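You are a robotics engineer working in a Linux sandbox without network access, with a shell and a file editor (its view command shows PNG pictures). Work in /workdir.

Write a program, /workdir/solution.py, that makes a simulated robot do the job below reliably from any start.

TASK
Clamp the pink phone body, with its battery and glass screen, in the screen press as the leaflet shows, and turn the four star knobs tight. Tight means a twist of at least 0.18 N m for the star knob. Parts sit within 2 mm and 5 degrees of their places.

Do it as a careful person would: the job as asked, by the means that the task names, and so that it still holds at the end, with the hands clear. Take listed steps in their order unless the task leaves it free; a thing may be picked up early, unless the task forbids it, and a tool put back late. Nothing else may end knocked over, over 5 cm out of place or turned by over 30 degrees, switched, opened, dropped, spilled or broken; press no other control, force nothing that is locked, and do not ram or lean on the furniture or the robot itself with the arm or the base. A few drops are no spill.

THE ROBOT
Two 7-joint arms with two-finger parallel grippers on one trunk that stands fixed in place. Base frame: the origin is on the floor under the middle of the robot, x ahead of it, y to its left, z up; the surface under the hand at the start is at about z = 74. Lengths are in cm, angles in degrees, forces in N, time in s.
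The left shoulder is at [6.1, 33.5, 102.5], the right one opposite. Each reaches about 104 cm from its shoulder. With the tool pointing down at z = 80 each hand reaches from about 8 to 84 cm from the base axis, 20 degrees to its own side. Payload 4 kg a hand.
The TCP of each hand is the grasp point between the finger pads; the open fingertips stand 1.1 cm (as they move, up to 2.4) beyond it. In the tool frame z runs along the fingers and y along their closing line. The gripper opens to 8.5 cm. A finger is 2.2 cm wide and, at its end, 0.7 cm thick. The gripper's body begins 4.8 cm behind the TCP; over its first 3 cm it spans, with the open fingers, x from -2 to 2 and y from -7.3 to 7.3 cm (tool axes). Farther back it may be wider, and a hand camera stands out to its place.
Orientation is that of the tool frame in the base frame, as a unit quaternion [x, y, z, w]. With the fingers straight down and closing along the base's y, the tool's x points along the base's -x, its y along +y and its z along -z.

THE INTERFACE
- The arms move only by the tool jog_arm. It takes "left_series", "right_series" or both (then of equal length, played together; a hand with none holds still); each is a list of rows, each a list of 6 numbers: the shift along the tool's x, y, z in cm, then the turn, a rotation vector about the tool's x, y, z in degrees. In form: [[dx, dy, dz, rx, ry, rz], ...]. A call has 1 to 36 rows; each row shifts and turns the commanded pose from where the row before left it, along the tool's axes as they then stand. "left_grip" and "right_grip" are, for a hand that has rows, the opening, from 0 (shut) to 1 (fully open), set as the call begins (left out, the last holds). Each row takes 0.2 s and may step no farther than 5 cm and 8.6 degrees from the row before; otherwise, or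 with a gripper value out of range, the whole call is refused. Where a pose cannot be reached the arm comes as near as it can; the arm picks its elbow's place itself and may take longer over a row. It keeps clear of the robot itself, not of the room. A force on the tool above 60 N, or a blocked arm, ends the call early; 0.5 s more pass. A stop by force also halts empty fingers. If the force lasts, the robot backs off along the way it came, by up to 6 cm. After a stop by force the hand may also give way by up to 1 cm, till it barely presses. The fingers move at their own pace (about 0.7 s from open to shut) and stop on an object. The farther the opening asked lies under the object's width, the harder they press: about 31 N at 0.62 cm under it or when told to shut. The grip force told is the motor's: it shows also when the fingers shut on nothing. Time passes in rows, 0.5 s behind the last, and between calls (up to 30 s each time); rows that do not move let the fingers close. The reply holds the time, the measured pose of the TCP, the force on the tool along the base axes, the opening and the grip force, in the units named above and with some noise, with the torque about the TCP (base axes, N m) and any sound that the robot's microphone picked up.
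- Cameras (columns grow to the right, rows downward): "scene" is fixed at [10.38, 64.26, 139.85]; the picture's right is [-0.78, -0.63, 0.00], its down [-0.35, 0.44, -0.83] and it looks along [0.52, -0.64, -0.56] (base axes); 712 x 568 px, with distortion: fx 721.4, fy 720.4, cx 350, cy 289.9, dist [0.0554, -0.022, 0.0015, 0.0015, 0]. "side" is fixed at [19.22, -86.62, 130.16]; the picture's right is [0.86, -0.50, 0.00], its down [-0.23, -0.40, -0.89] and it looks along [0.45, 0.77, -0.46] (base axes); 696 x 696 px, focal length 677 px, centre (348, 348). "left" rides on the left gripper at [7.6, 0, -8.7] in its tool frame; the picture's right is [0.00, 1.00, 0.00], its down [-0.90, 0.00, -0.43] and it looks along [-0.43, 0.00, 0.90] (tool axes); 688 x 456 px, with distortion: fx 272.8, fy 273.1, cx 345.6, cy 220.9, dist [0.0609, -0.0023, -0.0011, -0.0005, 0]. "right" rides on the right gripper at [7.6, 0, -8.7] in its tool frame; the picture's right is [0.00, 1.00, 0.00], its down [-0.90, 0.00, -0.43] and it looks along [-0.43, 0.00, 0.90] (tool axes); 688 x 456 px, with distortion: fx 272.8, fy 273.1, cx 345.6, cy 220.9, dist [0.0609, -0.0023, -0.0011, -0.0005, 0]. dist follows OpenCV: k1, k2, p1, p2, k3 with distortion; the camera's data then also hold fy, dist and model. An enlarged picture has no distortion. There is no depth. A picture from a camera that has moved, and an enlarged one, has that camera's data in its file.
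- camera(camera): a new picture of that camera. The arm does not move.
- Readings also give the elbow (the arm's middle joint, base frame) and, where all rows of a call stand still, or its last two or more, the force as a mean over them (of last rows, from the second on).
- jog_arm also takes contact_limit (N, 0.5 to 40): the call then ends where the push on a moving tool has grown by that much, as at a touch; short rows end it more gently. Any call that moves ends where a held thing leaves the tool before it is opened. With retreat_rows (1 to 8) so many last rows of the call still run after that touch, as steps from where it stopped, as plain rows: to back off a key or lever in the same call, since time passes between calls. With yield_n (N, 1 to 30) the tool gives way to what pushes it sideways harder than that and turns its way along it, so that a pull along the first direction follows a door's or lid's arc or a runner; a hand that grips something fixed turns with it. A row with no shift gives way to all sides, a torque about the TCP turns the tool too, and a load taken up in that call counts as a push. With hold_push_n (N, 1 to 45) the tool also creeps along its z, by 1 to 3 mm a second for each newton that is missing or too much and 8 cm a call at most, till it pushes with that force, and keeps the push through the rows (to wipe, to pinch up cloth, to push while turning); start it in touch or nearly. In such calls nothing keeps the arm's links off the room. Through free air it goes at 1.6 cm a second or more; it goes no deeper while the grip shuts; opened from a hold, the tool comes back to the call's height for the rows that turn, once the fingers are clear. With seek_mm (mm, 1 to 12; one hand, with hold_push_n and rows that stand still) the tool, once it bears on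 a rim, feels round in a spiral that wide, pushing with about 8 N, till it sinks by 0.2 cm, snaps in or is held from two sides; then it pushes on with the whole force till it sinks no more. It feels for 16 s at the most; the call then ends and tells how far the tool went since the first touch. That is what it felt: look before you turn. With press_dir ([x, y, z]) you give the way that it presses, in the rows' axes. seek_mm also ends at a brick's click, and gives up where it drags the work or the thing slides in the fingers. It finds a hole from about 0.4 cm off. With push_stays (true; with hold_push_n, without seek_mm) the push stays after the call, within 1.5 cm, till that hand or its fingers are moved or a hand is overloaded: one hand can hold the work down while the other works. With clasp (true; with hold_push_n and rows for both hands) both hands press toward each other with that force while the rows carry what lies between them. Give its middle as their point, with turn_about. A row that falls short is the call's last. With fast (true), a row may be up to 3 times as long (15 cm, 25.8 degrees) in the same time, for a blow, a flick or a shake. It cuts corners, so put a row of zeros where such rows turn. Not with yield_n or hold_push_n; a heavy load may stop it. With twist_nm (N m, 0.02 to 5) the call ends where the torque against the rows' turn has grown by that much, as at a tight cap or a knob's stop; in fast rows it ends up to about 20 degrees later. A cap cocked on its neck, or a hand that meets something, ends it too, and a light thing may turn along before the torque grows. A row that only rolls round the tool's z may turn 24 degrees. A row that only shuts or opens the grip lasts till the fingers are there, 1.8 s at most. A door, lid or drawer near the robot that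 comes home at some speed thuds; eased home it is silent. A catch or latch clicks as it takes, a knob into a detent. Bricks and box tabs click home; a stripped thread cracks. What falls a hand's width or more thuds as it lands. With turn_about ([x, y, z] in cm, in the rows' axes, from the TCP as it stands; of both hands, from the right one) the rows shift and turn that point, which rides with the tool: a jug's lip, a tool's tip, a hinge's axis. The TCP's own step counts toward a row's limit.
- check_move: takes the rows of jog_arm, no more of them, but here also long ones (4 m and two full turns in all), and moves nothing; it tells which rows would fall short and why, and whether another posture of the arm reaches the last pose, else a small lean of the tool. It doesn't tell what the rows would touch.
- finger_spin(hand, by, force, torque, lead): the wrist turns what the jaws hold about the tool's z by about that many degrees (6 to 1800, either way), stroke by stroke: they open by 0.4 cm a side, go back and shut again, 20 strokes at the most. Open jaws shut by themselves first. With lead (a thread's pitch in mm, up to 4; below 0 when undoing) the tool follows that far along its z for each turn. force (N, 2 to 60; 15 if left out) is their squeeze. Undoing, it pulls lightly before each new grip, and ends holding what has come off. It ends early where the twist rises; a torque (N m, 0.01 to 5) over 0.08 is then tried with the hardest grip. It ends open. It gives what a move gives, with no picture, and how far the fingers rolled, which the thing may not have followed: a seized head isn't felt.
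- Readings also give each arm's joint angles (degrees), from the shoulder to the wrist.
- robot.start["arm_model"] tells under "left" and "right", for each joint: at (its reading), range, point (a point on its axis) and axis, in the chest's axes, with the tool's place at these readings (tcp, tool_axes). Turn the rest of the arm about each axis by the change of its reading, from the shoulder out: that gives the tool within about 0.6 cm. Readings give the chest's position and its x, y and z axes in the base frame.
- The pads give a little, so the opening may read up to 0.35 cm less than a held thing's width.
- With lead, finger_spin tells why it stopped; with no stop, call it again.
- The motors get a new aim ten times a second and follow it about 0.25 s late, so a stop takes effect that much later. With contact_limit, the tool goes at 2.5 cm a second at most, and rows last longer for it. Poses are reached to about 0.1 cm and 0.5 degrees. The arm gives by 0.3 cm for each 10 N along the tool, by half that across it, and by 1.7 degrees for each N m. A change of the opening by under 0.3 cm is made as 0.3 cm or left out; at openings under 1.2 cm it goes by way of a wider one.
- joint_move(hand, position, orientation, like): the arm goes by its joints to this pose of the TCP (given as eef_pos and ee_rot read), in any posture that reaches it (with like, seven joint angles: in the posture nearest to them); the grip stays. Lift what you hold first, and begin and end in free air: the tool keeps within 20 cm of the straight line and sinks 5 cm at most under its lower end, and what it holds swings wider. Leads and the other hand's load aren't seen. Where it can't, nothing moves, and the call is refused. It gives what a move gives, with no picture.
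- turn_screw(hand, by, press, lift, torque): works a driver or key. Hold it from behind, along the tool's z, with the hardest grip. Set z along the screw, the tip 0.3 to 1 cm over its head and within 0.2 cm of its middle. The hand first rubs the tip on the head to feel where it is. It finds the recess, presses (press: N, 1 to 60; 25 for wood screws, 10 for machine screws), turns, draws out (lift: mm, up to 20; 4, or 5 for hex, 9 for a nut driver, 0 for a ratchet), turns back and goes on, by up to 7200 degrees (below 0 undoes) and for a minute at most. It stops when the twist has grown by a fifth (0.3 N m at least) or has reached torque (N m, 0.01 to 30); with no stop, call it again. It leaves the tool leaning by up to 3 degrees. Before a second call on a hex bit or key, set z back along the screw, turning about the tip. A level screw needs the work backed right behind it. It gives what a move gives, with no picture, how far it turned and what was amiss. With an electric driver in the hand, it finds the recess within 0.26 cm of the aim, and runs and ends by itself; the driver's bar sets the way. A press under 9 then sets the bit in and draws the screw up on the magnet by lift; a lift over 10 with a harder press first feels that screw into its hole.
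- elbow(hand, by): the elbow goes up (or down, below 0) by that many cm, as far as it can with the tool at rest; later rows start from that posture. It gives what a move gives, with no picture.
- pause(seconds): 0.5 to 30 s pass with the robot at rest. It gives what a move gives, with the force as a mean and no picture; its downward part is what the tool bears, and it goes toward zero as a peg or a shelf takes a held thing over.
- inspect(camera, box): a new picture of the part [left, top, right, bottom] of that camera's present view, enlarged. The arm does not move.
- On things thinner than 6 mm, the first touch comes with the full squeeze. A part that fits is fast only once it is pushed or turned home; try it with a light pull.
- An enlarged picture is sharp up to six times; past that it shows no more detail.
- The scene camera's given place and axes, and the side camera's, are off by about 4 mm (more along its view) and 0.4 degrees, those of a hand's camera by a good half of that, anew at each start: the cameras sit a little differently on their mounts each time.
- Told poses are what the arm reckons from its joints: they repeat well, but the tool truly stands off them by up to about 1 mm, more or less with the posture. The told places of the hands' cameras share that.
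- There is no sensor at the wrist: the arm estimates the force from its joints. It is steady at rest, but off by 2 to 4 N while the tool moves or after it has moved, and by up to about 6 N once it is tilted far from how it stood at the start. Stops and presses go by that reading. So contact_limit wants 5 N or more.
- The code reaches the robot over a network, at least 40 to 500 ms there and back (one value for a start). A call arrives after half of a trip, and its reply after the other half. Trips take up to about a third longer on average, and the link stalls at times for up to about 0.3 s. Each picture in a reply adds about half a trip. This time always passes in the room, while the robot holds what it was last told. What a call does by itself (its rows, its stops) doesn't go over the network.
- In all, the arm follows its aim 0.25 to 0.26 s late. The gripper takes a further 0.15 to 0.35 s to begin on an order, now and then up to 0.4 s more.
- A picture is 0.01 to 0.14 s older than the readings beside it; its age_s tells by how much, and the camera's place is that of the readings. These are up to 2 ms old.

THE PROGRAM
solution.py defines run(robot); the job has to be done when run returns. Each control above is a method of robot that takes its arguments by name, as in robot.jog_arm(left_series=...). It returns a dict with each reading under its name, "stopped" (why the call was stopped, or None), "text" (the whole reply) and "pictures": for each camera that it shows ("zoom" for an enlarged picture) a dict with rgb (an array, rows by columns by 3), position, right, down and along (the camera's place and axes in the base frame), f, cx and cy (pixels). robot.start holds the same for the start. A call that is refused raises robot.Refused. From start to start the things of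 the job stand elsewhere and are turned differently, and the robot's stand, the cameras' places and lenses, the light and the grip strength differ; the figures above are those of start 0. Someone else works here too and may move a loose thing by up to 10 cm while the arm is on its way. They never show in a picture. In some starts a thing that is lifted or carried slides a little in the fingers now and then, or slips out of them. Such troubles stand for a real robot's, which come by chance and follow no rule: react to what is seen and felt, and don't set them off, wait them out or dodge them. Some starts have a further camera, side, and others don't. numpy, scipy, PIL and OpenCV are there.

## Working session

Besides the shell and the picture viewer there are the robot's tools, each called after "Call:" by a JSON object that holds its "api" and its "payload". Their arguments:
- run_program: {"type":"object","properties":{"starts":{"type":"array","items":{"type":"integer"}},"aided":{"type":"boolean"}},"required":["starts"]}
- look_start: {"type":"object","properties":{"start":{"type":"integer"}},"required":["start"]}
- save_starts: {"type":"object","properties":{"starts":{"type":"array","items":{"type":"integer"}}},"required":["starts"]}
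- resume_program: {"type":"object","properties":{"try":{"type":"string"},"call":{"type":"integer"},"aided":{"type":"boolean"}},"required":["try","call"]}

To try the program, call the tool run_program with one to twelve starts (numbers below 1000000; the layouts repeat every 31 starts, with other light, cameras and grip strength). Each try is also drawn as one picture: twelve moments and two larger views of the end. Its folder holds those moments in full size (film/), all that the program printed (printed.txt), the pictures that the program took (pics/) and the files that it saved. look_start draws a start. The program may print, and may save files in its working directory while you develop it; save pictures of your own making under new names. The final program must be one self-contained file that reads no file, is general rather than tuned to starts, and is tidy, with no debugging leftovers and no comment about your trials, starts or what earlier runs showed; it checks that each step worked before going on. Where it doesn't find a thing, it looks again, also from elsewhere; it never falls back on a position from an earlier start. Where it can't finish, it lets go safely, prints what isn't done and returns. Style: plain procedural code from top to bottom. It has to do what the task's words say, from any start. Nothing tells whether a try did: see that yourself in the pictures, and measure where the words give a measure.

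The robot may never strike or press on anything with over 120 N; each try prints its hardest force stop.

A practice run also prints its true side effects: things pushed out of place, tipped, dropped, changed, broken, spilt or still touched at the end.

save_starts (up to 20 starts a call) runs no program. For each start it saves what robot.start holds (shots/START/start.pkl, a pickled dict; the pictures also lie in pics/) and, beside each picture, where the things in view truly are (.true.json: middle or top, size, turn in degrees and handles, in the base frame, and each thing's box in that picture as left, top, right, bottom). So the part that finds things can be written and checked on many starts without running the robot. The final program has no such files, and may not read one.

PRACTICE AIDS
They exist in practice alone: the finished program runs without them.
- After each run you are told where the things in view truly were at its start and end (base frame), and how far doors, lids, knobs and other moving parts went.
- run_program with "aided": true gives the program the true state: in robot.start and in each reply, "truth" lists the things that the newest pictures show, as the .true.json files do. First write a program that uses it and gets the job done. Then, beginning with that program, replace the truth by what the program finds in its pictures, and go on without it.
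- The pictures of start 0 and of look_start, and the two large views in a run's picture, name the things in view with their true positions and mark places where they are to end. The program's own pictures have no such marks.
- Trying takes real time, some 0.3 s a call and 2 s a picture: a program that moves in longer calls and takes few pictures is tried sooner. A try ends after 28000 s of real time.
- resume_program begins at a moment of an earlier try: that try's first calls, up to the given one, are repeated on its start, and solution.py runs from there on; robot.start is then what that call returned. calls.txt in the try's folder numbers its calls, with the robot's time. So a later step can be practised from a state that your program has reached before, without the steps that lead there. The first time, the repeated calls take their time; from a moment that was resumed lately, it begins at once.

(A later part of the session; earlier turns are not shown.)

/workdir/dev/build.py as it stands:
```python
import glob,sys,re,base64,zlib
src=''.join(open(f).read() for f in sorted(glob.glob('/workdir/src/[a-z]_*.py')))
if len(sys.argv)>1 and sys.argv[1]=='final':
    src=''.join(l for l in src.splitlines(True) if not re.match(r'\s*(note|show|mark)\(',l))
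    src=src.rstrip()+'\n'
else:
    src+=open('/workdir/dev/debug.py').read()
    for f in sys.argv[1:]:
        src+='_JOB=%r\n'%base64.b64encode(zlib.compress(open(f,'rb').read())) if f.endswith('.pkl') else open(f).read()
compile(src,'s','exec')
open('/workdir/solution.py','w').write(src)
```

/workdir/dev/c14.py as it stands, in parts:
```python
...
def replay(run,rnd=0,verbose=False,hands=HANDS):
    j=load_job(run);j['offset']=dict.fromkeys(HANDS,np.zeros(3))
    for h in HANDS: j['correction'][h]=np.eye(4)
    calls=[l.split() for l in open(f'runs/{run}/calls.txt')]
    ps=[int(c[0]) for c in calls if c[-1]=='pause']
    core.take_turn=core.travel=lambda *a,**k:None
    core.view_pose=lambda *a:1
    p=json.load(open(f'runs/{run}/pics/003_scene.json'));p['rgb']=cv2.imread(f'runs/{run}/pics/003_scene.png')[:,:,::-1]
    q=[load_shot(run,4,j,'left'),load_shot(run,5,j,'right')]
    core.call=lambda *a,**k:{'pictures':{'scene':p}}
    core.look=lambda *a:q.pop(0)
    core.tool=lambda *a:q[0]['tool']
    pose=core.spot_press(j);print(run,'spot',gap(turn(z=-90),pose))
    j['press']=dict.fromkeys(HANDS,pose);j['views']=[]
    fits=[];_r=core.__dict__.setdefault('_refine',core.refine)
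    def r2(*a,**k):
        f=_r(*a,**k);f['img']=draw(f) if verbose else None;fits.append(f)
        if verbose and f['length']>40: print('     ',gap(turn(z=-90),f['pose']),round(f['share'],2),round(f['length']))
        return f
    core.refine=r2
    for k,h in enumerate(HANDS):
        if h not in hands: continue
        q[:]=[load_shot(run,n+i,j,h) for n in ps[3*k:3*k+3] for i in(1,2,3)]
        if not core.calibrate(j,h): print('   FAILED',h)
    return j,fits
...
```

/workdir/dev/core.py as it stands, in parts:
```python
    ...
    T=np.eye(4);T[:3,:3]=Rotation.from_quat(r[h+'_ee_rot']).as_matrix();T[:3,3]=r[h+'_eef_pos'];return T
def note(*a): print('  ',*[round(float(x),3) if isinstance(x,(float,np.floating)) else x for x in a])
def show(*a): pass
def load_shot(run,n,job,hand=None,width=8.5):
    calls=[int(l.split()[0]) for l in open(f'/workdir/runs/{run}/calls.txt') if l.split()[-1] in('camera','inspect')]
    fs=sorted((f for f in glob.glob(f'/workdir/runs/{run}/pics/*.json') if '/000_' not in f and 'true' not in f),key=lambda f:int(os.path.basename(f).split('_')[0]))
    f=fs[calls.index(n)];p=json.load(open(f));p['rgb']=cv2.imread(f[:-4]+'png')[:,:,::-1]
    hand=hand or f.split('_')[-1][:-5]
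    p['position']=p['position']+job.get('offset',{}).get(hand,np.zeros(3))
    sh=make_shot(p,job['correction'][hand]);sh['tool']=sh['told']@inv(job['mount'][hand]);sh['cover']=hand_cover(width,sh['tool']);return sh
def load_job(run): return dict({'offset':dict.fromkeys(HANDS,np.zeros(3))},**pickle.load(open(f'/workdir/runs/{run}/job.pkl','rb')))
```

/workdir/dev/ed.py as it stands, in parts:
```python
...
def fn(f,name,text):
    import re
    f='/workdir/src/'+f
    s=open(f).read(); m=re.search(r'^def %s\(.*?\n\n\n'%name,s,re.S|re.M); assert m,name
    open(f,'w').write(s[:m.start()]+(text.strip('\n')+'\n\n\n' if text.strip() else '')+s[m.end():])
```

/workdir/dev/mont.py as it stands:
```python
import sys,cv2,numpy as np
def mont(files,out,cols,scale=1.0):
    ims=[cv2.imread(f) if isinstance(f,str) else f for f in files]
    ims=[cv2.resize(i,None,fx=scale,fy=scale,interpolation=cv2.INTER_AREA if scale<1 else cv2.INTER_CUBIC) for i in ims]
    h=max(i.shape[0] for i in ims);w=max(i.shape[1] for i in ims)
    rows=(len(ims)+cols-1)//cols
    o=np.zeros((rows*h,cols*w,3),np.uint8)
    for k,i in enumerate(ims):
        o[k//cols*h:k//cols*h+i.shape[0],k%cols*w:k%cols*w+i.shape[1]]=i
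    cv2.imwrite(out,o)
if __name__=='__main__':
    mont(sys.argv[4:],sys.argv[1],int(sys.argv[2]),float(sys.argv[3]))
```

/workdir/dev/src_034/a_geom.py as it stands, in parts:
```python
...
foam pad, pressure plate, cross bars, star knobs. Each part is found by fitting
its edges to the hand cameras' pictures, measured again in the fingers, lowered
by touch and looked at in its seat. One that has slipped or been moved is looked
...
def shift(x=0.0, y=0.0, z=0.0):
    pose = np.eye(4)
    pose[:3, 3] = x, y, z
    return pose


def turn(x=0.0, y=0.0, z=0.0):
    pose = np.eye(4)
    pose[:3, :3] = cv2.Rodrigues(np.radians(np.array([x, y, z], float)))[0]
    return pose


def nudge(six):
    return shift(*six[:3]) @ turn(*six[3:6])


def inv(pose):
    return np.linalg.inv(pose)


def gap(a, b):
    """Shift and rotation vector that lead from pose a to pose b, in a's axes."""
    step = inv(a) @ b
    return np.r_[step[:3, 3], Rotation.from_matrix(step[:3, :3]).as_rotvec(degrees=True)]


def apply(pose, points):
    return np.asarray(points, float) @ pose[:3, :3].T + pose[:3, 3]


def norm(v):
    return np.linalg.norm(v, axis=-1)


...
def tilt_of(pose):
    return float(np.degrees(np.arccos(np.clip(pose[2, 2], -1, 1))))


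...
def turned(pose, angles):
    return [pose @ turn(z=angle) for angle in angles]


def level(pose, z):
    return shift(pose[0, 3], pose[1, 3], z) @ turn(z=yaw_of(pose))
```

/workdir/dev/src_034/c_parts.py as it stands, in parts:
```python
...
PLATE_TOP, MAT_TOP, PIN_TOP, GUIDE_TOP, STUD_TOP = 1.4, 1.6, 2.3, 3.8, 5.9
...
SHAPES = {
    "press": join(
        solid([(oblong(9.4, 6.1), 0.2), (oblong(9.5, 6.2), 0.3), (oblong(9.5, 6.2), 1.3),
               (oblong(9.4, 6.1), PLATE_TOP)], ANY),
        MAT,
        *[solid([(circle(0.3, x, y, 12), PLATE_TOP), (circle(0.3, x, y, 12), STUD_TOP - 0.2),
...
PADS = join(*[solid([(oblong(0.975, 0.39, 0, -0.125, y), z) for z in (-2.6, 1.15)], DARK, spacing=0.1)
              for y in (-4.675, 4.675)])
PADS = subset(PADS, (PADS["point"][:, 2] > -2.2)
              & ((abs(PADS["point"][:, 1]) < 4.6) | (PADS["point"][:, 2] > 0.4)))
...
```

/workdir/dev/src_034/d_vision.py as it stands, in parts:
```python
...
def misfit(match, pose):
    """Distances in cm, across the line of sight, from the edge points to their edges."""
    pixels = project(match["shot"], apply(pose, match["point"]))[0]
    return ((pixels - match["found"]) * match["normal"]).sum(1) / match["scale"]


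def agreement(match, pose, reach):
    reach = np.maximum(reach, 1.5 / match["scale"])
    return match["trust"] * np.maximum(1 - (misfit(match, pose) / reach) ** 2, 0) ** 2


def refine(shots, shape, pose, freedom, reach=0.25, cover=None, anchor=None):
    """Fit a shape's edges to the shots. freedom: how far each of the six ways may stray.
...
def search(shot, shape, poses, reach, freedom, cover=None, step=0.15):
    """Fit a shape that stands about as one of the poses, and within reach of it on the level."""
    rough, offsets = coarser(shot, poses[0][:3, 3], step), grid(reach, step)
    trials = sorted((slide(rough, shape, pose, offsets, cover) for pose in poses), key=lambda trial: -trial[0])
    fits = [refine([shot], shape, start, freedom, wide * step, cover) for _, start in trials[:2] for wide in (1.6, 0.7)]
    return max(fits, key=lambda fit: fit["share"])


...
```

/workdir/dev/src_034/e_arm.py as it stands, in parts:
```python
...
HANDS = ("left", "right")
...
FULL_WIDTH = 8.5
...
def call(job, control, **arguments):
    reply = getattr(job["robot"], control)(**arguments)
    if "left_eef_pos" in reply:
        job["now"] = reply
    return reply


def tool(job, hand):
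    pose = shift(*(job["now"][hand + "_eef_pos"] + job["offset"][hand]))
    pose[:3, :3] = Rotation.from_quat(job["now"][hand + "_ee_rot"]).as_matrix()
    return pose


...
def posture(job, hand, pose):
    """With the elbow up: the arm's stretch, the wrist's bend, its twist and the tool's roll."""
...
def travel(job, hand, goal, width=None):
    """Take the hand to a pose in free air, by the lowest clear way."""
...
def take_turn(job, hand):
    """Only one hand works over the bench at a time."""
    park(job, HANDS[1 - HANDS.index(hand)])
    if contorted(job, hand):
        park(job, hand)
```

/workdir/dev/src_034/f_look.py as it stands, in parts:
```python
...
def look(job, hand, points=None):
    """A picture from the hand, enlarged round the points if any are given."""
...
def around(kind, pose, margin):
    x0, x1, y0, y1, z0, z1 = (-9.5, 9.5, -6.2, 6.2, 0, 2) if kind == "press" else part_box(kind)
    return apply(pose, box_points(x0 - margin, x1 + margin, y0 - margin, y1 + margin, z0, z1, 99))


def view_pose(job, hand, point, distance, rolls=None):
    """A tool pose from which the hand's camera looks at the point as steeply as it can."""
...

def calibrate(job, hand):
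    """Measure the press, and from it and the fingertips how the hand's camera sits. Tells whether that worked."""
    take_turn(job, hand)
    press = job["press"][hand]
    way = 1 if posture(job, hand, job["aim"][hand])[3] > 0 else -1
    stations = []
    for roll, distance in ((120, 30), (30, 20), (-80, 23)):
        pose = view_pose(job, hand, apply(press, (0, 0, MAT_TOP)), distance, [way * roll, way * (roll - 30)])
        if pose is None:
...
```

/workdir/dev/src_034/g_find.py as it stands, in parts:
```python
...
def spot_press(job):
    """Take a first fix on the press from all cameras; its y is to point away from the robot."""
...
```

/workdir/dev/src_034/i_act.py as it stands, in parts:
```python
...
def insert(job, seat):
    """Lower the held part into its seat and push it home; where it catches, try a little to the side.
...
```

```bash
cd /workdir; cat > /tmp/e.py <<'EOF'
import sys; sys.path.insert(0,'dev')
from ed import *
fn('f_look.py','calibrate','''
def at_depths(shot, poses):
    """Each of the poses at several distances from the camera."""
    return [shift(*(depth * shot["pose"][:3, 2])) @ pose for pose in poses for depth in np.linspace(-1.2, 1.2, 9)]


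def reconcile(sights, correction, press):
    """The camera's correction and the press's pose that best explain the fits of the press and the fingers."""
    weights = [np.sqrt(agreement(fit["matches"][0], fit["pose"], 0.07) * fit["matches"][0]["length"]) / 0.02
               for fit, _ in sights]
    press = level(press, press[2, 3])

    def errors(x):
        out = [x[:6] / (0.2, 0.2, 0.3, 0.2, 0.2, 0.2), x[9:11] / 0.2]
        for (fit, at), weight, play in zip(sights, weights, x[12:].reshape(-1, 6)):
            match = fit["matches"][0]
            match["shot"]["pose"] = match["shot"]["told"] @ nudge(x[:6])
            pose = press @ nudge(x[6:12]) if at is None else at
            out += [misfit(match, pose @ nudge(play)) * weight, play / (0.03, 0.03, 0.03, 0.05, 0.05, 0.05)]
        return np.concatenate(out)

    x = least_squares(errors, np.r_[correction, np.zeros(6 + 6 * len(sights))], loss="soft_l1", max_nfev=25).x
    return x[:6], press @ nudge(x[6:12])


def calibrate(job, hand):
    """Measure the press, and from it and the fingertips how the hand's camera sits. Tells whether that worked."""
    take_turn(job, hand)
    press = job["press"][hand]
    way = 1 if posture(job, hand, job["aim"][hand])[3] > 0 else -1
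    stations = []
    for roll, distance in ((120, 30), (30, 20), (-80, 23)):
        pose = view_pose(job, hand, apply(press, (0, 0, MAT_TOP)), distance, [way * roll, way * (roll - 30)])
        if pose is None:
            continue
        travel(job, hand, pose, FULL_WIDTH)
        call(job, "pause", seconds=0.5)
        at = tool(job, hand)
        job["views"].append(look(job, hand))
        stations.append((at, look(job, hand, around("press", press, 1.5)),
                         look(job, hand, apply(at, PADS["point"] * (1, 1.1, 1)))))
    if len(stations) < 2:
        return False
    mount = job["mount"][hand]
    mount = mount @ nudge(np.mean([gap(at @ mount, shot["told"]) for at, shot, _ in stations], 0))
    job["mount"][hand] = mount
    correction = np.zeros(6)
    for rough in (True, True, False, False):
        presses, pads = [], []
        for _, scene, fingers in stations:
            if rough:
                fit = search(scene, SHAPES["press"], at_depths(scene, turned(press, (-1.5, 0, 1.5))), 2.5, LYING_ABOUT)
            else:
                fit = refine([scene], SHAPES["press"], press, (0.1,) * 6, 0.15)
            if fit["share"] > 0.58:
                presses.append((fit, None))
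            at, freedom = fingers["told"] @ inv(mount), (0.3, 0.3, 0.4, 0.2, 0.2, 0.2)
            fits = [refine([fingers], PADS, at, freedom, reach) for reach in (0.25, 0.1)]
            if rough:
                fits.append(search(fingers, PADS, at_depths(fingers, [at]), 0.8, freedom, step=0.08))
            fit = max(fits, key=lambda other: other["share"])
            if fit["share"] > (0.85 if rough else 0.7):
                pads.append((fit, at))
        note("  pass", [round(f["share"], 2) for f, _ in presses + pads])
        if len(presses) < (1 if rough else 2):
            return False
        correction, press = reconcile(presses + pads, correction, press)
        for _, scene, fingers in stations:
            scene["pose"], fingers["pose"] = (shot["told"] @ nudge(correction) for shot in (scene, fingers))
    note("calibrated", hand, correction, gap(turn(z=-90), press), np.array([f["share"] for f, _ in presses + pads]))
    if not pads or tilt_of(press) > 0.9:
        return False
    job["correction"][hand], job["press"][hand] = nudge(correction), press
    return True
'''.replace('LYING_ABOUT','(1, 1, 1, 0.3, 0.3, 1)'))
EOF
python /tmp/e.py; sed -i 's/^def note(\*a): print(/def note(*a):\n    if a[0]=="  pass" and not os.environ.get("V"): return\n    print(/' dev/core.py; export OMP_NUM_THREADS=1; time V=1 python dev/c14.py 034_start71 034_start82 034_start80 2>&1 | sed 's/np.float64//g'
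```

```text
034_start71 spot [-10.427  60.713  74.072   0.011   0.425  -0.265]
     pass [(0.74), (0.81), (0.77), (0.89), (0.97), (0.94)]
     pass [(0.74), (0.81), (0.77), (0.89), (0.96), (0.94)]
     pass [(0.74), (0.81), (0.77), (0.89), (0.96), (0.94)]
     pass [(0.74), (0.81), (0.77), (0.89), (0.96), (0.94)]
   calibrated left [ 0.228 -0.222 -0.584 -0.071 -0.082  0.022] [-9.941 60.662 73.966 -0.002 -0.006  0.015] [0.737 0.808 0.774 0.892 0.962 0.935]
     pass [(0.69), (0.82), (0.75), (0.96), (0.96), (0.87)]
     pass [(0.69), (0.82), (0.75), (0.96), (0.96), (0.91)]
     pass [(0.69), (0.82), (0.75), (0.96), (0.96), (0.91)]
     pass [(0.69), (0.82), (0.75), (0.96), (0.96), (0.91)]
   calibrated right [-0.06  -0.238  0.283  0.051 -0.249 -0.184] [-9.942 60.401 73.871 -0.353 -0.135 -0.109] [0.693 0.822 0.752 0.957 0.96  0.91 ]
034_start82 spot [-9.928 60.564 73.943 -0.089  0.084 -0.12 ]
     pass [(0.76), (0.83), (0.78), (0.91), (0.96), (0.96)]
     pass [(0.76), (0.83), (0.78), (0.92), (0.96), (0.96)]
     pass [(0.76), (0.83), (0.78), (0.92), (0.96), (0.96)]
     pass [(0.76), (0.83), (0.78), (0.92), (0.96), (0.96)]
   calibrated left [ 0.085 -0.159  0.045 -0.194 -0.055 -0.006] [-10.007  60.562  73.931  -0.126   0.066  -0.059] [0.757 0.832 0.781 0.917 0.96  0.96 ]
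     pass [(0.76), (0.86), (0.78), (0.94), (0.97), (0.87)]
     pass [(0.76), (0.86), (0.78), (0.95), (0.97), (0.88)]
     pass [(0.76), (0.86), (0.78), (0.95), (0.97), (0.88)]
     pass [(0.76), (0.86), (0.78), (0.95), (0.97), (0.88)]
   calibrated right [-0.347 -0.209 -0.785 -0.132  0.006 -0.126] [-9.987 60.511 73.957 -0.294  0.011 -0.129] [0.763 0.859 0.781 0.948 0.966 0.883]
034_start80 spot [ 5.361 60.295 73.921 -0.172  0.12   0.239]
     pass [(0.71), (0.79), (0.75), (0.97), (0.85)]
     pass [(0.71), (0.79), (0.75), (0.86), (0.96), (0.96)]
     pass [(0.71), (0.79), (0.75), (0.86), (0.96), (0.96)]
     pass [(0.71), (0.79), (0.75), (0.86), (0.96), (0.96)]
   calibrated left [ 0.186  0.082 -0.076 -0.252  0.084  0.04 ] [ 5.076 60.468 74.02  -0.302 -0.166 -0.1  ] [0.706 0.792 0.751 0.86  0.963 0.962]
     pass [(0.81), (0.82), (0.75), (0.91), (0.97), (0.97)]
     pass [(0.8), (0.82), (0.75), (0.96), (0.93)]
     pass [(0.8), (0.82), (0.75), (0.77), (0.96), (0.92)]
     pass [(0.8), (0.82), (0.75), (0.77), (0.96), (0.93)]
   calibrated right [-0.4   -0.321 -0.199  0.163 -0.008 -0.012] [ 4.996 60.462 73.97  -0.336 -0.011 -0.167] [0.805 0.821 0.747 0.773 0.961 0.928]
real	0m34.409s
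user	0m33.994s
sys	0m0.268s
```

```bash
cd /workdir; cat > dev/c15.py <<'EOF'
from core import *
import core
def replay(run,delta):
    j=load_job(run);j['offset']=dict.fromkeys(HANDS,np.zeros(3))
    true=dict(j['correction'])
    for h in HANDS: j['correction'][h]=np.eye(4)
    calls=[l.split() for l in open(f'runs/{run}/calls.txt')]
    ps=[int(c[0]) for c in calls if c[-1]=='pause']
    core.take_turn=core.travel=lambda *a,**k:None
    core.view_pose=lambda *a:1
    core.note=lambda *a:None
    def ls(n,h):
        s=load_shot(run,n,j0,h);s['told']=s['told']@nudge(delta[h]);s['pose']=s['told'];return s
    j0=dict(j,mount=dict(j['mount']),correction=dict(j['correction']))
    for h in HANDS: j['mount'][h]=j['mount'][h]@nudge(delta[h])
    p=json.load(open(f'runs/{run}/pics/003_scene.json'));p['rgb']=cv2.imread(f'runs/{run}/pics/003_scene.png')[:,:,::-1]
    q=[ls(4,'left'),ls(5,'right')]
    core.call=lambda *a,**k:{'pictures':{'scene':p}}
    core.look=lambda *a:q.pop(0)
    core.tool=lambda *a:q[0]['tool']
    pose=core.spot_press(j)
    j['press']=dict.fromkeys(HANDS,pose);j['views']=[]
    for k,h in enumerate(HANDS):
        q[:]=[ls(n+i,h) for n in ps[3*k:3*k+3] for i in(1,2,3)]
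        ok=core.calibrate(j,h)
        e=gap(true[h],nudge(delta[h])@j['correction'][h])
        print(run,h,ok,gap(nudge(delta[h]),true[h]).round(2),'err',e.round(2),'<<<<' if not ok or norm(e[:3])>.08 else '',flush=True)
rng=np.random.default_rng(int(sys.argv[1]))
for r in sys.argv[2:]:
    replay(os.path.basename(r.rstrip('/')),{h:rng.normal(size=6)*(.2,.2,.45,.25,.25,.25) for h in HANDS})
EOF
export OMP_NUM_THREADS=1; (python dev/c15.py 1 runs/033* runs/031_start2[2346] > /tmp/a.txt 2>&1 &) ; python dev/c15.py 2 runs/034* > /tmp/b.txt 2>&1; sleep 60; cat /tmp/a.txt /tmp/b.txt | cut -c5-
```

```text
start25 left True [ 0.32 -0.05 -0.26  0.33 -0.37  0.02] err [ 0.   -0.   -0.   -0.01 -0.    0.02] 
start25 right True [ 0.31 -0.16  0.01  0.35  0.11 -0.07] err [ 0.01  0.    0.    0.   -0.01  0.03] 
start53 left True [ 0.2   0.09  0.1  -0.3   0.09  0.18] err [-0.    0.01 -0.    0.01  0.01 -0.02] 
start53 right True [ 0.17  0.25 -0.1   0.16 -0.26 -0.06] err [-0.   -0.   -0.   -0.01  0.    0.03] 
start54 left True [ 0.68  0.33  0.08  0.23 -0.27 -0.03] err [ 0.   -0.   -0.01 -0.01 -0.    0.01] 
start54 right True [-0.38  0.07  0.19 -0.44 -0.2  -0.38] err [ 0.    0.    0.    0.02 -0.    0.01] 
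start55 left True [ 0.35  0.37 -0.44 -0.02  0.44  0.39] err [ 0.   -0.   -0.   -0.   -0.01  0.01] 
start55 right True [-0.15  0.1  -0.08 -0.23 -0.12  0.05] err [-0.    0.   -0.01 -0.    0.01 -0.03] 
start57 left True [-0.06 -0.08  0.03  0.4  -0.44  0.26] err [-0.01 -0.    0.   -0.    0.01 -0.01] 
start57 right True [-0.26  0.12 -0.28 -0.05  0.52  0.04] err [ 0.   -0.   -0.   -0.01  0.   -0.01] 
start62 left True [-0.1  -0.13  0.38  0.28 -0.13  0.13] err [-0.01 -0.   -0.   -0.01  0.02 -0.04] 
start62 right True [-0.13 -0.19  0.56  0.07 -0.46  0.12] err [-0.    0.   -0.01 -0.    0.02 -0.03] 
start63 left True [-0.04 -0.13 -0.41 -0.23  0.11  0.55] err [-0.    0.01 -0.    0.02  0.   -0.01] 
start63 right True [ 0.07 -0.17 -0.53 -0.07  0.25  0.42] err [ 0.01  0.   -0.01 -0.   -0.03  0.02] 
start64 left True [ 0.14 -0.07  0.12  0.33 -0.31 -0.04] err [ 0.01 -0.   -0.    0.   -0.01  0.04] 
start64 right True [-0.22  0.06 -0.3   0.23 -0.25  0.6 ] err [-0.02  0.   -0.    0.    0.06 -0.1 ] 
start65 left True [ 0.13  0.04  0.59  0.06 -0.19 -0.16] err [ 0.01 -0.   -0.    0.   -0.03  0.07] 
start65 right True [-0.03 -0.19 -1.25  0.02  0.38  0.64] err [-0.01  0.    0.    0.01  0.01 -0.01] 
start66 left True [-0.21  0.07  0.55 -0.03  0.2  -0.  ] err [ 0.01 -0.    0.01  0.   -0.04  0.06] 
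start66 right True [ 0.05 -0.24 -0.38 -0.22  0.12 -0.21] err [ 0.02  0.   -0.    0.   -0.04  0.06] 
start67 left True [-0.14  0.02  1.23 -0.19 -0.57  0.22] err [-0.02  0.   -0.    0.    0.06 -0.09] 
start67 right True [ 0.56 -0.04 -0.01  0.21 -0.27 -0.21] err [ 0.    0.   -0.   -0.   -0.01  0.03] 
start68 left True [ 0.31 -0.03  0.08  0.23  0.23  0.38] err [-0.   -0.01 -0.   -0.01  0.01 -0.02] 
start68 right True [-0.02  0.09  1.05 -0.27  0.01  0.02] err [-0.    0.   -0.    0.01  0.   -0.  ] 
eback (most recent call last):
le "/workdir/dev/c15.py", line 30, in <module>
replay(os.path.basename(r.rstrip('/')),{h:rng.normal(size=6)*(.2,.2,.45,.25,.25,.25) for h in HANDS})
~~~~~~^^^^^^^^^^^^^^^^^^^^^^^^^^^^^^^^^^^^^^^^^^^^^^^^^^^^^^^^^^^^^^^^^^^^^^^^^^^^^^^^^^^^^^^^^^^^^^^
le "/workdir/dev/c15.py", line 4, in replay
j=load_job(run);j['offset']=dict.fromkeys(HANDS,np.zeros(3))
le "/workdir/dev/core.py", line 26, in load_job
def load_job(run): return dict({'offset':dict.fromkeys(HANDS,np.zeros(3))},**pickle.load(open(f'/workdir/runs/{run}/job.pkl','rb')))
                                                                                         ~~~~^^^^^^^^^^^^^^^^^^^^^^^^^^^^^^^^^^^^^
NotFoundError: [Errno 2] No such file or directory: '/workdir/runs/031_start22/job.pkl'
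start69 left True [ 0.11  0.16 -0.28  0.39 -0.45 -0.35] err [-0.   -0.01  0.   -0.03  0.    0.02] 
start69 right True [ 0.05  0.13 -0.28  0.08 -0.33 -0.01] err [-0.01  0.   -0.01 -0.01  0.02 -0.03] 
start70 left True [ 0.11  0.16  0.05  0.11 -0.15  0.26] err [-0.01 -0.    0.   -0.    0.04 -0.05] 
start70 right True [-0.15  0.17 -0.43 -0.07 -0.07 -0.15] err [-0.    0.    0.    0.   -0.    0.01] 
start71 left True [ 0.37 -0.12 -1.59  1.55  0.48  0.29] err [ 0.05 -0.25  0.08 -1.24 -0.13  0.08] <<<<
start71 right True [-0.23 -0.27 -0.2  -0.13 -0.3  -0.26] err [ 0.    0.   -0.    0.01 -0.01  0.01] 
start72 left True [ 0.06 -0.32  0.62  0.04 -0.37 -0.37] err [ 0.02  0.   -0.   -0.   -0.04  0.09] 
start72 right True [ 0.1   0.26  0.25 -0.28  0.27 -0.16] err [ 0.01  0.01 -0.01  0.01 -0.03  0.07] 
start73 left True [ 0.4  -0.2  -0.39  0.5  -0.18 -0.34] err [ 0.   -0.   -0.01 -0.01 -0.01  0.04] 
start73 right True [-0.04 -0.3  -0.85  0.    0.04  0.28] err [-0.    0.   -0.    0.01 -0.   -0.02] 
start75 left True [-0.09  0.06 -0.05 -0.08 -0.06  0.3 ] err [-0.01 -0.   -0.   -0.    0.04 -0.07] 
start75 right True [ 0.13  0.22 -0.32 -0.15 -0.42  0.04] err [-0.01 -0.    0.   -0.    0.03 -0.03] 
start76 left True [ 0.48 -0.19  0.36  0.29  0.29 -0.31] err [ 0.02  0.   -0.01 -0.01 -0.06  0.12] 
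start76 right True [ 0.05 -0.22 -0.21  0.3  -0.34  0.21] err [-0.   -0.   -0.01 -0.    0.   -0.  ] 
start77 left True [ 0.27 -0.05  0.25 -0.07 -0.45  0.3 ] err [-0.01 -0.   -0.01 -0.    0.03 -0.05] 
start77 right True [-0.34  0.25 -0.17  0.27 -0.16 -0.05] err [ 0.   -0.   -0.01 -0.01 -0.01  0.01] 
start78 left True [0.24 0.06 0.32 0.12 0.33 0.15] err [ 0.01 -0.   -0.   -0.02 -0.03  0.02] 
start78 right True [ 0.05 -0.16 -0.25 -0.59 -0.15  0.19] err [-0.01  0.01  0.    0.02  0.02 -0.02] 
start80 left True [-0.19  0.29 -0.51 -0.02 -0.    0.53] err [-0.01 -0.    0.   -0.01  0.02 -0.06] 
start80 right True [-0.58 -0.29  0.24 -0.25 -0.2  -0.03] err [-0.    0.01 -0.01  0.02  0.01 -0.01] 
start81 left True [ 0.46 -0.07 -0.22 -0.24 -0.13 -0.02] err [-0.01  0.   -0.    0.    0.04 -0.06] 
start81 right True [ 0.22  0.14  0.49  0.23 -0.07 -0.13] err [ 0.01 -0.01 -0.   -0.01 -0.02  0.05] 
start82 left True [-0.19 -0.04 -0.2  -0.23 -0.55 -0.01] err [ 0.01  0.04 -0.    0.14 -0.01 -0.  ] 
start82 right True [-0.42 -0.01 -0.43 -0.14  0.   -0.23] err [-0.03 -0.02  0.01 -0.05  0.08  0.04] 
```

```bash
cd /workdir; for r in runs/03[34]*; do echo "$(basename $r) sq $(grep squeeze $r/log.txt | tail -4 | awk '{printf "%s/%s ",$4,$5}') rounds $(grep -c ROUND $r/log.txt) $(grep ROUND $r/log.txt | tail -1 | cut -d' ' -f3-)"; done; grep ROUND runs/034_start71/log.txt; grep -A0 "  knob \[" runs/034_start71/log.txt | tail -8
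```

```text
033_start25 sq 40.9/2.77 41.3/2.77 40.7/2.77 35.9/2.81  rounds 3 ROUND [ 7. 12. 10.  2.] [0.38 0.61 0.51 0.43]
033_start53 sq 34.2/2.8 31.4/2.72 31.8/2.72 30.9/2.72  rounds 4 ROUND [0. 1. 2. 1.] [0.45 0.38 0.43 0.35]
033_start54 sq 28.9/2.72 28.8/2.72 29.4/2.72 37.3/2.82  rounds 3 ROUND [6. 6. 5. 1.] [0.37 0.39 0.34 0.37]
033_start55 sq 25.6/2.75 25.4/2.81 25.1/2.75 24.4/2.75  rounds 2 ROUND [15. 14. 17. 19.] [0.41 0.37 0.39 0.38]
033_start57 sq 22.5/2.75 22.8/2.82 23.0/2.75 21.4/2.72  rounds 3 ROUND [1. 3. 3. 2.] [0.37 0.23 0.29 0.28]
033_start62 sq 26.4/2.75 26.0/2.79 26.0/2.75 25.5/2.75  rounds 2 ROUND [15. 17. 18. 21.] [0.45 0.48 0.39 0.43]
033_start63 sq 22.5/2.75 23.0/2.81 21.8/2.72 23.1/2.75  rounds 3 ROUND [5. 1. 1. 1.] [0.28 0.3  0.23 0.3 ]
033_start64 sq 35.2/2.75 34.9/2.73 35.9/2.75 35.3/2.75  rounds 3 ROUND [8. 7. 9. 8.] [0.33 0.45 0.34 0.36]
033_start65 sq 26.7/2.71 28.3/2.76 27.1/2.71 28.1/2.76  rounds 3 ROUND [2. 4. 1. 2.] [0.34 0.33 0.35 0.36]
033_start66 sq 28.8/2.72 28.5/2.72 29.6/2.81 28.8/2.72  rounds 3 ROUND [ 7.  5. 15.  6.] [0.35 0.33 0.41 0.47]
033_start67 sq 25.7/2.77 26.5/2.81 25.7/2.77 25.4/2.77  rounds 3 ROUND [3. 3. 3. 1.] [0.31 0.33 0.36 0.31]
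033_start68 sq 40.4/2.81 38.3/2.76 38.3/2.76 40.9/2.76  rounds 3 ROUND [2. 9. 2. 4.] [0.41 0.48 0.5  0.47]
034_start69 sq 26.3/2.77 27.0/2.81 24.7/2.77 26.4/2.77  rounds 2 ROUND [19. 16. 15. 22.] [0.46 0.39 0.43 0.36]
034_start70 sq 20.9/2.81 21.8/2.81 22.0/2.81 21.0/2.76  rounds 3 ROUND [2. 3. 1. 2.] [0.24 0.29 0.28 0.43]
034_start71 sq 20.0/2.76 19.2/2.76 20.9/2.8 19.5/2.8  rounds 8 ROUND [1. 1. 1. 1.] [0.18 0.19 0.26 0.22]
034_start72 sq 19.6/2.73 21.6/2.79 21.2/2.75 21.1/2.79  rounds 4 ROUND [1. 1. 1. 2.] [0.27 0.27 0.25 0.34]
034_start73 sq 23.6/2.72 24.6/2.72 24.0/2.72 24.0/2.72  rounds 3 ROUND [3. 3. 2. 4.] [0.34 0.42 0.36 0.32]
034_start75 sq 28.1/2.68 28.1/2.72 29.1/2.72 28.9/2.72  rounds 3 ROUND [4. 4. 4. 4.] [0.35 0.44 0.37 0.28]
034_start76 sq 41.7/2.73 41.6/2.73 41.8/2.73 36.7/2.8  rounds 2 ROUND [21. 25. 23. 28.] [0.51 0.44 0.49 0.47]
034_start77 sq 26.2/2.76 27.6/2.76 26.2/2.73 28.0/2.76  rounds 4 ROUND [-0.  1.  1.  1.] [0.25 0.36 0.31 0.32]
034_start78 sq 20.5/2.81 21.0/2.81 21.3/2.81 21.1/2.81  rounds 3 ROUND [2. 3. 2. 2.] [0.26 0.28 0.25 0.22]
034_start80 sq 26.5/2.75 27.1/2.75 26.2/2.75 24.4/2.73  rounds 3 ROUND [2. 3. 2. 3.] [0.32 0.35 0.27 0.29]
034_start81 sq 27.4/2.75 26.3/2.75 27.0/2.75 27.7/2.75  rounds 3 ROUND [3. 2. 2. 3.] [0.33 0.3  0.29 0.31]
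034_start82 sq 27.2/2.76 26.6/2.81 25.6/2.76 24.7/2.71  rounds 3 ROUND [3. 2. 2. 2.] [0.32 0.31 0.33 0.33]
[1019 1830s] ROUND [33. 35. 32. 34.] [0.15 0.19 0.2  0.15]
[1111 1933s] ROUND [ 9.  4. 10.  7.] [0.23 0.13 0.21 0.23]
[1203 2035s] ROUND [3. 1. 2. 1.] [0.27 0.18 0.26 0.19]
[1295 2141s] ROUND [1. 1. 1. 1.] [0.31 0.1  0.19 0.23]
[1387 2254s] ROUND [1. 0. 1. 1.] [0.3  0.17 0.21 0.26]
[1479 2368s] ROUND [1. 1. 1. 1.] [0.3  0.17 0.18 0.25]
[1571 2475s] ROUND [1. 0. 1. 1.] [0.21 0.12 0.26 0.24]
[1663 2592s] ROUND [1. 1. 1. 1.] [0.18 0.19 0.26 0.22]
--
[1624 2541s]   knob [ 0.19  0.12 -0.26 -0.02  0.16 54.68] 0.88
--
[1639 2561s]   knob [ 0.21  0.12 -0.26 -0.1   0.13 -5.97] 0.88
--
[1647 2570s]   knob [ 0.2   0.18 -0.03 -0.08  0.1   1.44] 0.88
--
[1662 2591s]   knob [ 0.21  0.21 -0.02 -0.09  0.1   0.67] 0.88
```

```bash
cd /workdir; cat src/i_act.py
```

```text
# ---------------------------------------------------------------- taking and placing

def forget(job, part):
    job["loose"] = [other for other in job["loose"] if other is not part]


def rise(job, hand, by, width=None):
    move(job, hand, drawn_in(job, hand, shift(z=by) @ job["aim"][hand]), width, step=1.5)


def check_load(job):
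    """See how the held part lies in the fingers now. Gives its pose on the bench."""
    load = job["load"]
    hand, kind = load["hand"], load["kind"]
    squeeze = np.diag([1, opening(job, hand) / load["grasp"]["width"] if kind == "foam" else 1, 1, 1])
    shape = moved(OVER_PRESS[kind], squeeze)
    shot = look(job, hand, around(kind, tool(job, hand) @ load["pose"], 0.6))
    pose = shot["tool"] @ load["pose"] @ inv(load.get("bias", np.eye(4)))
    freedom = (0.2, 0.2, 0.1, 1.5, 1.5, 2)
    fit = refine([shot], moved(HUELESS[kind], squeeze), pose, (0.05, 0.05, 0.03, 0.4, 0.4, 0.8), 0.08)
    shifted = max((refine([shot], shape, pose @ shift(x), freedom, reach)
                   for x, reach in ((0, 0.25), (-0.12, 0.08), (0.12, 0.08))), key=lambda other: other["share"])
    if shifted["share"] > fit["share"] + (0.05 if "bias" in load else 0.02):
        fit = shifted
    if fit["share"] < 0.8 or fit["weakest"] < 0.55:
        pad = shot["tool"] @ shift(z=tip(opening(job, hand)))
        poses = [pad @ turn(y=a) @ inv(pad) @ pose @ shift(z=z) for a in range(-24, 25, 4) for z in (0, -0.4)]
        other = search(shot, shape, poses + turned(pose, range(-28, 29, 4)), 1.2, freedom)
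        if quality(other) > quality(fit) + 0.12:
            fit = other
    show("held " + kind, shot, fit)
    note("  held", kind, gap(pose, fit["pose"]), fit["share"], fit["weakest"], tone_share(shot, kind, fit["pose"]), opening(job, hand))
    if fit["share"] > 0.5:
        # One picture tells the distance poorly; the height at which the part was taken tells it better.
        slid = abs(fit["pose"][2, 3] - pose[2, 3]) > 0.16
        load.setdefault("bias", np.eye(4) if slid else inv(fit["pose"]) @ along_sight(shot, fit["pose"], pose[2, 3]))
        load["pose"] = inv(shot["tool"]) @ fit["pose"] @ load["bias"]
    return tool(job, hand) @ load["pose"]


def carrying(job, pose):
    """The tool's pose that brings the held part to this pose."""
    return pose @ inv(job["load"]["pose"])


def check_part(job, hand, part):
    """Look whether a loose part still lies where it was seen. Gives its pose if so."""
    kind, pose = part["kind"], part["pose"]
    if not part.get("askew"):
        return sight(job, hand, kind, pose, (-8, 0, 8), 0.5 if part.get("measured") else 0.72)
    shot = look(job, hand, around(kind, pose, 0.8))
    fit = refine([shot], OVER_PRESS[kind], pose, (0.05, 0.05, 0.03, 0.3, 0.3, 0.5), 0.3, cover_of(job, hand, pose))
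    show("askew " + kind, shot, fit)
    note("  askew", kind, gap(pose, fit["pose"]), fit["share"])
    return fit["pose"] if fit["share"] > 0.4 else None


def pick(job, choice):
    """Take the part as planned. Gives False if it has to be looked for and planned anew."""
    hand, part, grasp = choice["hand"], choice["part"], choice["grasp"]
    kind, goal, boxes = part["kind"], part["pose"] @ grasp["pose"], obstacles(job, hand, part)
    height = min(np.ptp(around(kind, part["pose"], 0)[:, 2]), 2.4)
    over = [drawn_in(job, hand, backed_off(goal, height + more)) for more in (3.5, 5, 7, 9)]
    take_turn(job, hand)
    travel(job, hand, max(over, key=lambda pose: min(room(job, hand, pose, FULL_WIDTH, boxes), 0.3)), FULL_WIDTH)
    pose = check_part(job, hand, part)
    if pose is None:
        return False
    goal = pose @ grasp["pose"]
    jog(job, hand, [job["aim"][hand]] * 3 + between(job["aim"][hand], backed_off(goal, height + 1.0), 1.0),
        choice["width"])
    settle(job, hand, backed_off(goal, height + 0.3), (0.3, 0))
    move(job, hand, goal, step=0.3, contact_limit=8)
    note("BLOCKED", gap(goal, tool(job, hand)), force(job, hand)) if tool(job, hand)[2, 3] > goal[2, 3] + 0.3 else 0
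    if tool(job, hand)[2, 3] < goal[2, 3] + 0.3:
        move(job, hand, goal)
        grip(job, hand, grasp["width"] - (0.45 if kind == "foam" else 0.9))
        note("  gripped", opening(job, hand), job["now"][hand + "_finger_force"], gap(goal, tool(job, hand)))
        if max(grasp["width"] - EMPTY, 0.04) < opening(job, hand) < max(grasp["span"], KINDS[kind]["width"]) + 0.35:
            job["load"] = {"hand": hand, "kind": kind, "grasp": grasp,
                           "pose": inv(tool(job, hand)) @ goal @ inv(grasp["held"])}
            if not move(job, hand, drawn_in(job, hand, shift(z=2) @ goal), step=0.5, contact_limit=14):
                return True
            job["load"] = None
        grip(job, hand, choice["width"])
    note("MISSED", kind)
    job["misses"].append((kind, hand, grasp["pose"]))
    move(job, hand, drawn_in(job, hand, backed_off(goal, 6)), step=1.5)
    return False


def let_go(job, hand, by=LET_GO):
    job["load"] = None
    grip(job, hand, opening(job, hand) + by)
    move(job, hand, drawn_in(job, hand, backed_off(job["aim"][hand], 6)), step=1.5)


def set_down(job, pose):
    hand, kind = job["load"]["hand"], job["load"]["kind"]
    travel(job, hand, carrying(job, shift(z=2.5) @ pose))
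    check_load(job)
    move(job, hand, carrying(job, shift(z=1.5) @ pose), step=1.0)
    move(job, hand, carrying(job, shift(z=-0.1) @ pose), step=0.2, contact_limit=6)
    held = tool(job, hand) @ job["load"]["pose"]
    let_go(job, hand, 1.4)
    if tilt_of(held) < 10:
        job["loose"].append({"kind": kind, "pose": level(held, job["press"][hand][2, 3])})
    else:
        seek(job, kind, held)


def put_aside(job):
    """Set the held part down on another, free spot, as upright as the grip allows."""
    load = job["load"]
    hand, kind = load["hand"], load["kind"]
    rest = load["grasp"]["rest"]
    rest = shift(z=-apply(rest, SKINS[kind]["triangle"])[..., 2].min()) @ rest
    poses = [pose @ rest for spot in free_spots(job, hand, kind) for pose in turned(shift(*spot), range(0, 360, 20))]
    boxes = obstacles(job, hand)
    poses = [pose for pose in poses if reachable(job, hand, carrying(job, pose), 1.5) and lies_free(kind, pose, boxes)]
    poses.sort(key=lambda pose: apart(pose, job["press"][hand] @ shift(y=-14))
               + 40 * (apart(pose, job["aim"][hand] @ load["pose"]) < 7)
               + norm(gap(job["aim"][hand], carrying(job, pose)) * (0.5, 0.5, 0.5, 0.1, 0.1, 0.1)))
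    for lift in (0.0, 0.3, 0.6, 1.0, 1.5):
        for pose in poses[:150]:
            if can_hold(job, hand, carrying(job, shift(z=lift) @ pose), opening(job, hand) + 1.4, boxes):
                note("ASIDE", kind, pose[:3, 3], round(tilt_of(pose)), lift)
                set_down(job, shift(z=lift) @ pose)
                return
    raise GiveUp("there is no room to set the %s down" % KINDS[kind]["name"])


def check_press(job, hand, kind, seat):
    """Measure from here what a part of this kind fits into. Gives the press's pose to match."""
    press, load = job["press"][hand], job["load"]
    shot = look(job, hand, around("press", press, 0))
    cover = apply(press, assembly(job)["triangle"][len(assembly(job, ["guide"])["triangle"]):])
    shape = assembly(job, ["guide"])
    if kind == "battery":
        shape, cover = moved(SHAPES["body"], SEATS["body"][0]), apply(press, shape["triangle"])
    if load:
        cover = np.concatenate([cover, apply(shot["tool"] @ load["pose"], SHAPES[load["kind"]]["triangle"])])
    mouth = shift(*seat[:2, 3], KINDS[kind]["entry"])
    shape, freedom = moved(shape, inv(mouth)), (0.1, 0.1, 0.004, 0.1, 0.1, 0.3)
    fit = refine([shot], shape, press @ mouth, freedom, 0.2, cover)
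    if fit["weakest"] < 0.45:
        poses = [pose @ mouth for pose in turned(press, (-3, 0, 3))]
        fit = max(fit, search(shot, shape, poses, 1.5, freedom, cover), key=lambda f: f["share"])
    if fit["share"] < 0.35:
        shot, poses = look(job, hand), [pose @ mouth for pose in turned(press, range(-30, 31, 3))]
        fit = search(shot, shape, poses, 10, freedom, cover, 0.3)
    show("press", shot, fit)
    note("  press", gap(press @ mouth, fit["pose"]), fit["share"], fit["weakest"], fit["length"])
    found = fit["pose"] @ inv(mouth) if fit["share"] > 0.45 else press
    if apart(found, press) > 0.4 or abs(gap(press, found)[5]) > 1.5:
        note("PRESS MOVED", gap(press, found))
        job["press"] = {h: pose @ level(inv(press) @ found, 0) for h, pose in job["press"].items()}
    return found


def height_over(kind, seat, pose):
    """How far the highest corner of a part's foot stands over its seat."""
    x, y, _ = KINDS[kind]["size"]
    return float(apply(inv(seat) @ pose, ring(oblong(x / 2, y / 2), 0))[:, 2].max())


def check_grip(job, seat):
    """Where the part has slid in the fingers, make sure that it can still be brought to its seat."""
    load = job["load"]
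    hand, kind = load["hand"], load["kind"]
    slid = gap(inv(load["grasp"]["held"]), load["pose"])
    if norm(slid[:3]) > 0.3 or norm(slid[3:5]) > 3.5:
        note("SLID", kind, slid)
        pose = carrying(job, job["press"][hand] @ seat @ shift(z=0.45))
        if kind == "knob" or not can_hold(job, hand, pose, opening(job, hand) + LET_GO, obstacles(job, hand)):
            raise Awkward


def line_up(job, seat, offset):
    """Bring the held part just over the mouth of its seat. Gives the seat's pose on the bench."""
    hand, kind = job["load"]["hand"], job["load"]["kind"]
    depth = KINDS[kind]["entry"] - seat[2, 3]
    for _ in range(4):
        check_grip(job, seat)
        travel(job, hand, drawn_in(job, hand, carrying(job, job["press"][hand] @ seat @ shift(z=depth + HOVER))))
        held = check_load(job)
        target = check_press(job, hand, kind, seat) @ shift(*offset) @ seat
        off = gap(target @ shift(z=depth + HOVER), held)
        if norm(off[:3]) < 0.8 and norm(off[3:]) < 3:
            break
    settle(job, hand, carrying(job, target @ shift(z=depth + 0.2)))
    note("  hover", gap(target, tool(job, hand) @ job["load"]["pose"]), force(job, hand))
    if apart(target, tool(job, hand) @ job["load"]["pose"]) > 0.35:
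        raise Awkward
    return target


def push_down(job, hand, pose, newtons):
    """Go down to the pose and on till the hand pushes with that force, then ease off."""
    if not move(job, hand, shift(z=-newtons / 14) @ pose, step=0.15, contact_limit=newtons):
        slack = tool(job, hand)[2, 3] - job["aim"][hand][2, 3]
        move(job, hand, shift(z=slack - 0.05) @ job["aim"][hand], touching=True)


def insert(job, seat):
    """Lower the held part into its seat and push it home; where it catches, try a little to the side.

    A flat part that catches at one end tilts up there, and so shows which way it has to go.
    """
    hand, kind = job["load"]["hand"], job["load"]["kind"]
    spec = KINDS[kind]
    depth = spec["entry"] - seat[2, 3]
    drift = np.zeros(2)
    for offset in spec["play"] * FEELING:
        target = line_up(job, seat, offset + drift)
        move(job, hand, carrying(job, target @ shift(z=max(depth - 0.5, -0.1))), step=0.1,
             contact_limit=10 if kind == "guide" else 6)
        note("  entered", gap(target, tool(job, hand) @ job["load"]["pose"]), depth, force(job, hand))
        if kind == "battery":
            return
        held = check_load(job)
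        if height_over(kind, target, held) < depth - 0.2:
            if kind == "foam":
                move(job, hand, carrying(job, target @ shift(z=0.1)), step=0.15, contact_limit=6)
                return
            for push in spec["pushes"]:
                push_down(job, hand, carrying(job, target), push)
                note("  pushed", push, gap(target, tool(job, hand) @ job["load"]["pose"]), force(job, hand))
                height = height_over(kind, target, check_load(job))
                if height < 0.12:
                    break
            if height < 0.3:
                return
        elif kind not in ("guide", "bar") and tilt_of(inv(target) @ held) > 1:
            drift += 0.08 * unit((seat @ inv(target) @ held)[:2, 2])
        note("RETRY", kind, drift)
        rise(job, hand, 1.5)
    raise Awkward


def tamp(job, hand, point, width, newtons):
    """Press on a point with the fingertips. Gives how far over it they came to rest."""
    pose = job["aim"][hand]
    tips = apply(pose, [(x, 0, tip(width)) for x in (-1.1, 0, 1.1)])
    goal = shift(*(point - np.r_[tips[1, :2], tips[:, 2].min()])) @ pose
    travel(job, hand, shift(z=max(pose[2, 3] - goal[2, 3], 1.0)) @ goal)
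    move(job, hand, shift(z=0.9) @ goal, step=1.0)
    push_down(job, hand, goal, newtons)
    height = tool(job, hand)[2, 3] - goal[2, 3]
    note("  tamped", newtons, height)
    rise(job, hand, 1)
    return height


def press_home(job, hand, kind, target):
    """Press a part that fits tightly down into its seat, in the middle and toward both ends."""
    top, width = KINDS[kind]["size"][2], 0.0 if kind == "guide" else 1.6
    points = {"guide": [(0.45, 0.45)], "body": [(4.2, 0), (-5.4, 0)]}.get(kind, [(0, 0), (-1.6, 0), (1.6, 0)])
    grip(job, hand, width)
    for newtons in (15, 25, 36) if kind in ("battery", "guide") else (6,):
        if max([tamp(job, hand, apply(target, (x, y, top)), width, newtons) for x, y in points][-2:]) < 0.07:
            break
    rise(job, hand, 6, 6.0)


def look_at_seat(job, hand, kind, seat):
    """Look for a part that has been let go over a seat. Gives the seat's pose, and the part's or None."""
    target = check_press(job, hand, kind, seat) @ seat
    shot = look(job, hand, around(kind, target, 0.7))
    shape = subset(SHAPES[kind], SHAPES[kind]["marked"]) if kind == "battery" else OVER_PRESS[kind]
    cover = apply(target @ inv(seat), assembly(job, but=seat)["triangle"])
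    fit = max((refine([shot], shape, start @ shift(z=z), (0.2, 0.2, 0.1, 1, 1, 3), reach, cover)
               for z, reach in ((0, 0.12), (0, 0.3), (0.4, 0.2))
               for start in turned(target, range(0, 60, 10) if kind == "knob" else [0])), key=lambda fit: fit["share"])
    show("placed " + kind, shot, fit)
    note("PLACED", kind, gap(target, fit["pose"]), fit["share"], fit["weakest"], tone_share(shot, kind, fit["pose"], cover))
    there = fit["share"] > 0.55 and tone_share(shot, kind, fit["pose"], cover) > 0.3
    return target, fit["pose"] if there else None


def in_seat(kind, target, pose, height):
    return (pose is not None and apart(pose, target) < 0.25 and height_over(kind, target, pose) < height
            and (kind == "knob" or abs(wrap(yaw_of(pose) - yaw_of(target), KINDS[kind]["period"])) < 5))


def check_seated(job, choice, last):
    """Tell whether a part, last held at that place, has ended in its seat; else find where it lies."""
    hand, kind, seat = choice["hand"], choice["part"]["kind"], choice["seat"]
    target, pose = job["press"][hand] @ seat, None
    proud = {"battery": 0.55, "guide": 0.7, "bar": 0.5, "knob": 0.9}.get(kind, 0.4)
    if apart(last, target) < 2:
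        target, pose = look_at_seat(job, hand, kind, seat)
    if not in_seat(kind, target, pose, proud):
        note("UNSEATED", kind)
        part = seek(job, kind, last)
        if part is None or not in_seat(kind, target, part["pose"], proud):
            return False
        forget(job, part)
        take_turn(job, hand)
        travel(job, hand, drawn_in(job, hand, shift(z=6) @ target @ choice["grasp"]["held"]))
        pose = part["pose"]
    if kind == "battery" or kind not in ("bar", "knob") and height_over(kind, target, pose) > 0.22:
        note("PRESSING", kind) if kind != "battery" else 0
        press_home(job, hand, kind, target)
        target, pose = look_at_seat(job, hand, kind, seat)
        if not in_seat(kind, target, pose, 0.25):
            part = seek(job, kind, target)
            if part is None or not in_seat(kind, target, part["pose"], 0.3):
                return False
            forget(job, part)
    job["placed"].append((kind, seat @ shift(z=0.5) if kind == "knob" else seat))
    return True


def push_free(job, part):
    """Push a part that no grip can get at toward the open bench. Gives where to look for it then."""
    push = plan_push(job, part) or plan_push(dict(job, caution=0.3), part)
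    if push is None:
        return part["pose"]
    hand, pose, way = push
    note("PUSH", part["kind"], hand, pose[:3, 3], round(180 - tilt_of(pose)), way)
    take_turn(job, hand)
    grip(job, hand, 0.0)
    travel(job, hand, drawn_in(job, hand, shift(z=5) @ pose))
    settle(job, hand, shift(z=2) @ pose, (0.3, 0))
    move(job, hand, pose, step=0.3, contact_limit=6)
    if tool(job, hand)[2, 3] < pose[2, 3] + 0.35:
        move(job, hand, pose, touching=True)
        move(job, hand, shift(*way) @ pose, step=0.5, contact_limit=10)
        note("  pushed", gap(pose, tool(job, hand)), force(job, hand))
        move(job, hand, shift(*(-0.4 * unit(way))) @ job["aim"][hand])
    place = shift(*(tool(job, hand) - pose)[:2, 3]) @ part["pose"]
    rise(job, hand, 8)
    return place


def choose(job, kind):
    """The next thing to do with a part of this kind.

    Where no grip is open, the part gets a closer look, then a wider choice of grips, and then a push.
    """
    for _ in range(8):
        seek(job, kind)
        seated, parts = seatings(job, kind), [part for part in job["loose"] if part["kind"] == kind]
        if not parts:
            raise GiveUp("the %s was not found" % KINDS[kind]["name"])
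        for caution in (1.0, 0.3):
            plans = [p for p in (plan(dict(job, caution=caution), part, seated) for part in parts) if p]
            if plans:
                return min(plans, key=lambda p: p["effort"])
        note("NOPLAN", kind)
        for part in parts:
            if part.get("measured") and not part["askew"]:
                part["askew"] = True
            else:
                place = push_free(job, part) if part.get("measured") else part["pose"]
                forget(job, part)
                locate(job, kind, place)
    raise GiveUp("the fingers cannot get at the %s" % KINDS[kind]["name"])


def deliver(job, choice):
    """Take the held part where the plan says and let it go. Tells whether that was in its seat."""
    if "spot" in choice:
        set_down(job, choice["spot"])
        return False
    if "seat" in choice:
        try:
            if job["load"]["kind"] == "knob":
                start_knob(job, choice["seat"], choice["grasp"]["lean"])
            else:
                insert(job, choice["seat"])
            let_go(job, choice["hand"])
            return True
        except Awkward:
            note("AWKWARD")
            job["misses"].append((job["load"]["kind"], choice["hand"], choice["grasp"]["pose"]))
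    put_aside(job)
    return False


def fit_part(job, kind):
    """Fetch one part of this kind and put it in its place."""
    for _ in range(16):
        mark(job)
        choice = choose(job, kind)
        hand, part = choice["hand"], choice["part"]
        note("PLAN", kind, hand, gap(DOWN, choice["grasp"]["pose"]), choice["width"], part["pose"][:3, 3], round(tilt_of(part["pose"])), [k for k in ("spot", "seat") if k in choice])
        try:
            taken = pick(job, choice)
            forget(job, part)
            if not taken:
                note("AGAIN", kind)
                seek(job, kind, part["pose"])
                continue
            check_load(job)
            if not deliver(job, choice):
                continue
            last = job["press"][hand] @ choice["seat"]
        except Slipped:
            note("SLIPPED", kind, tool(job, hand)[:3, 3])
            last, job["load"] = tool(job, hand) @ job["load"]["pose"], None
            forget(job, part)
            grip(job, hand, choice["grasp"]["width"] + LET_GO)
            rise(job, hand, 6)
        if "seat" not in choice:
            seek(job, kind, last)
        elif check_seated(job, choice, last):
            return
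    raise GiveUp("the %s could not be put in its place" % KINDS[kind]["name"])
```

```bash
cd /workdir; python dev/build.py; python -c "import solution"; df -h /workdir | tail -1
```

```text
/dev/vda        252G   12G   70G  15% /
```

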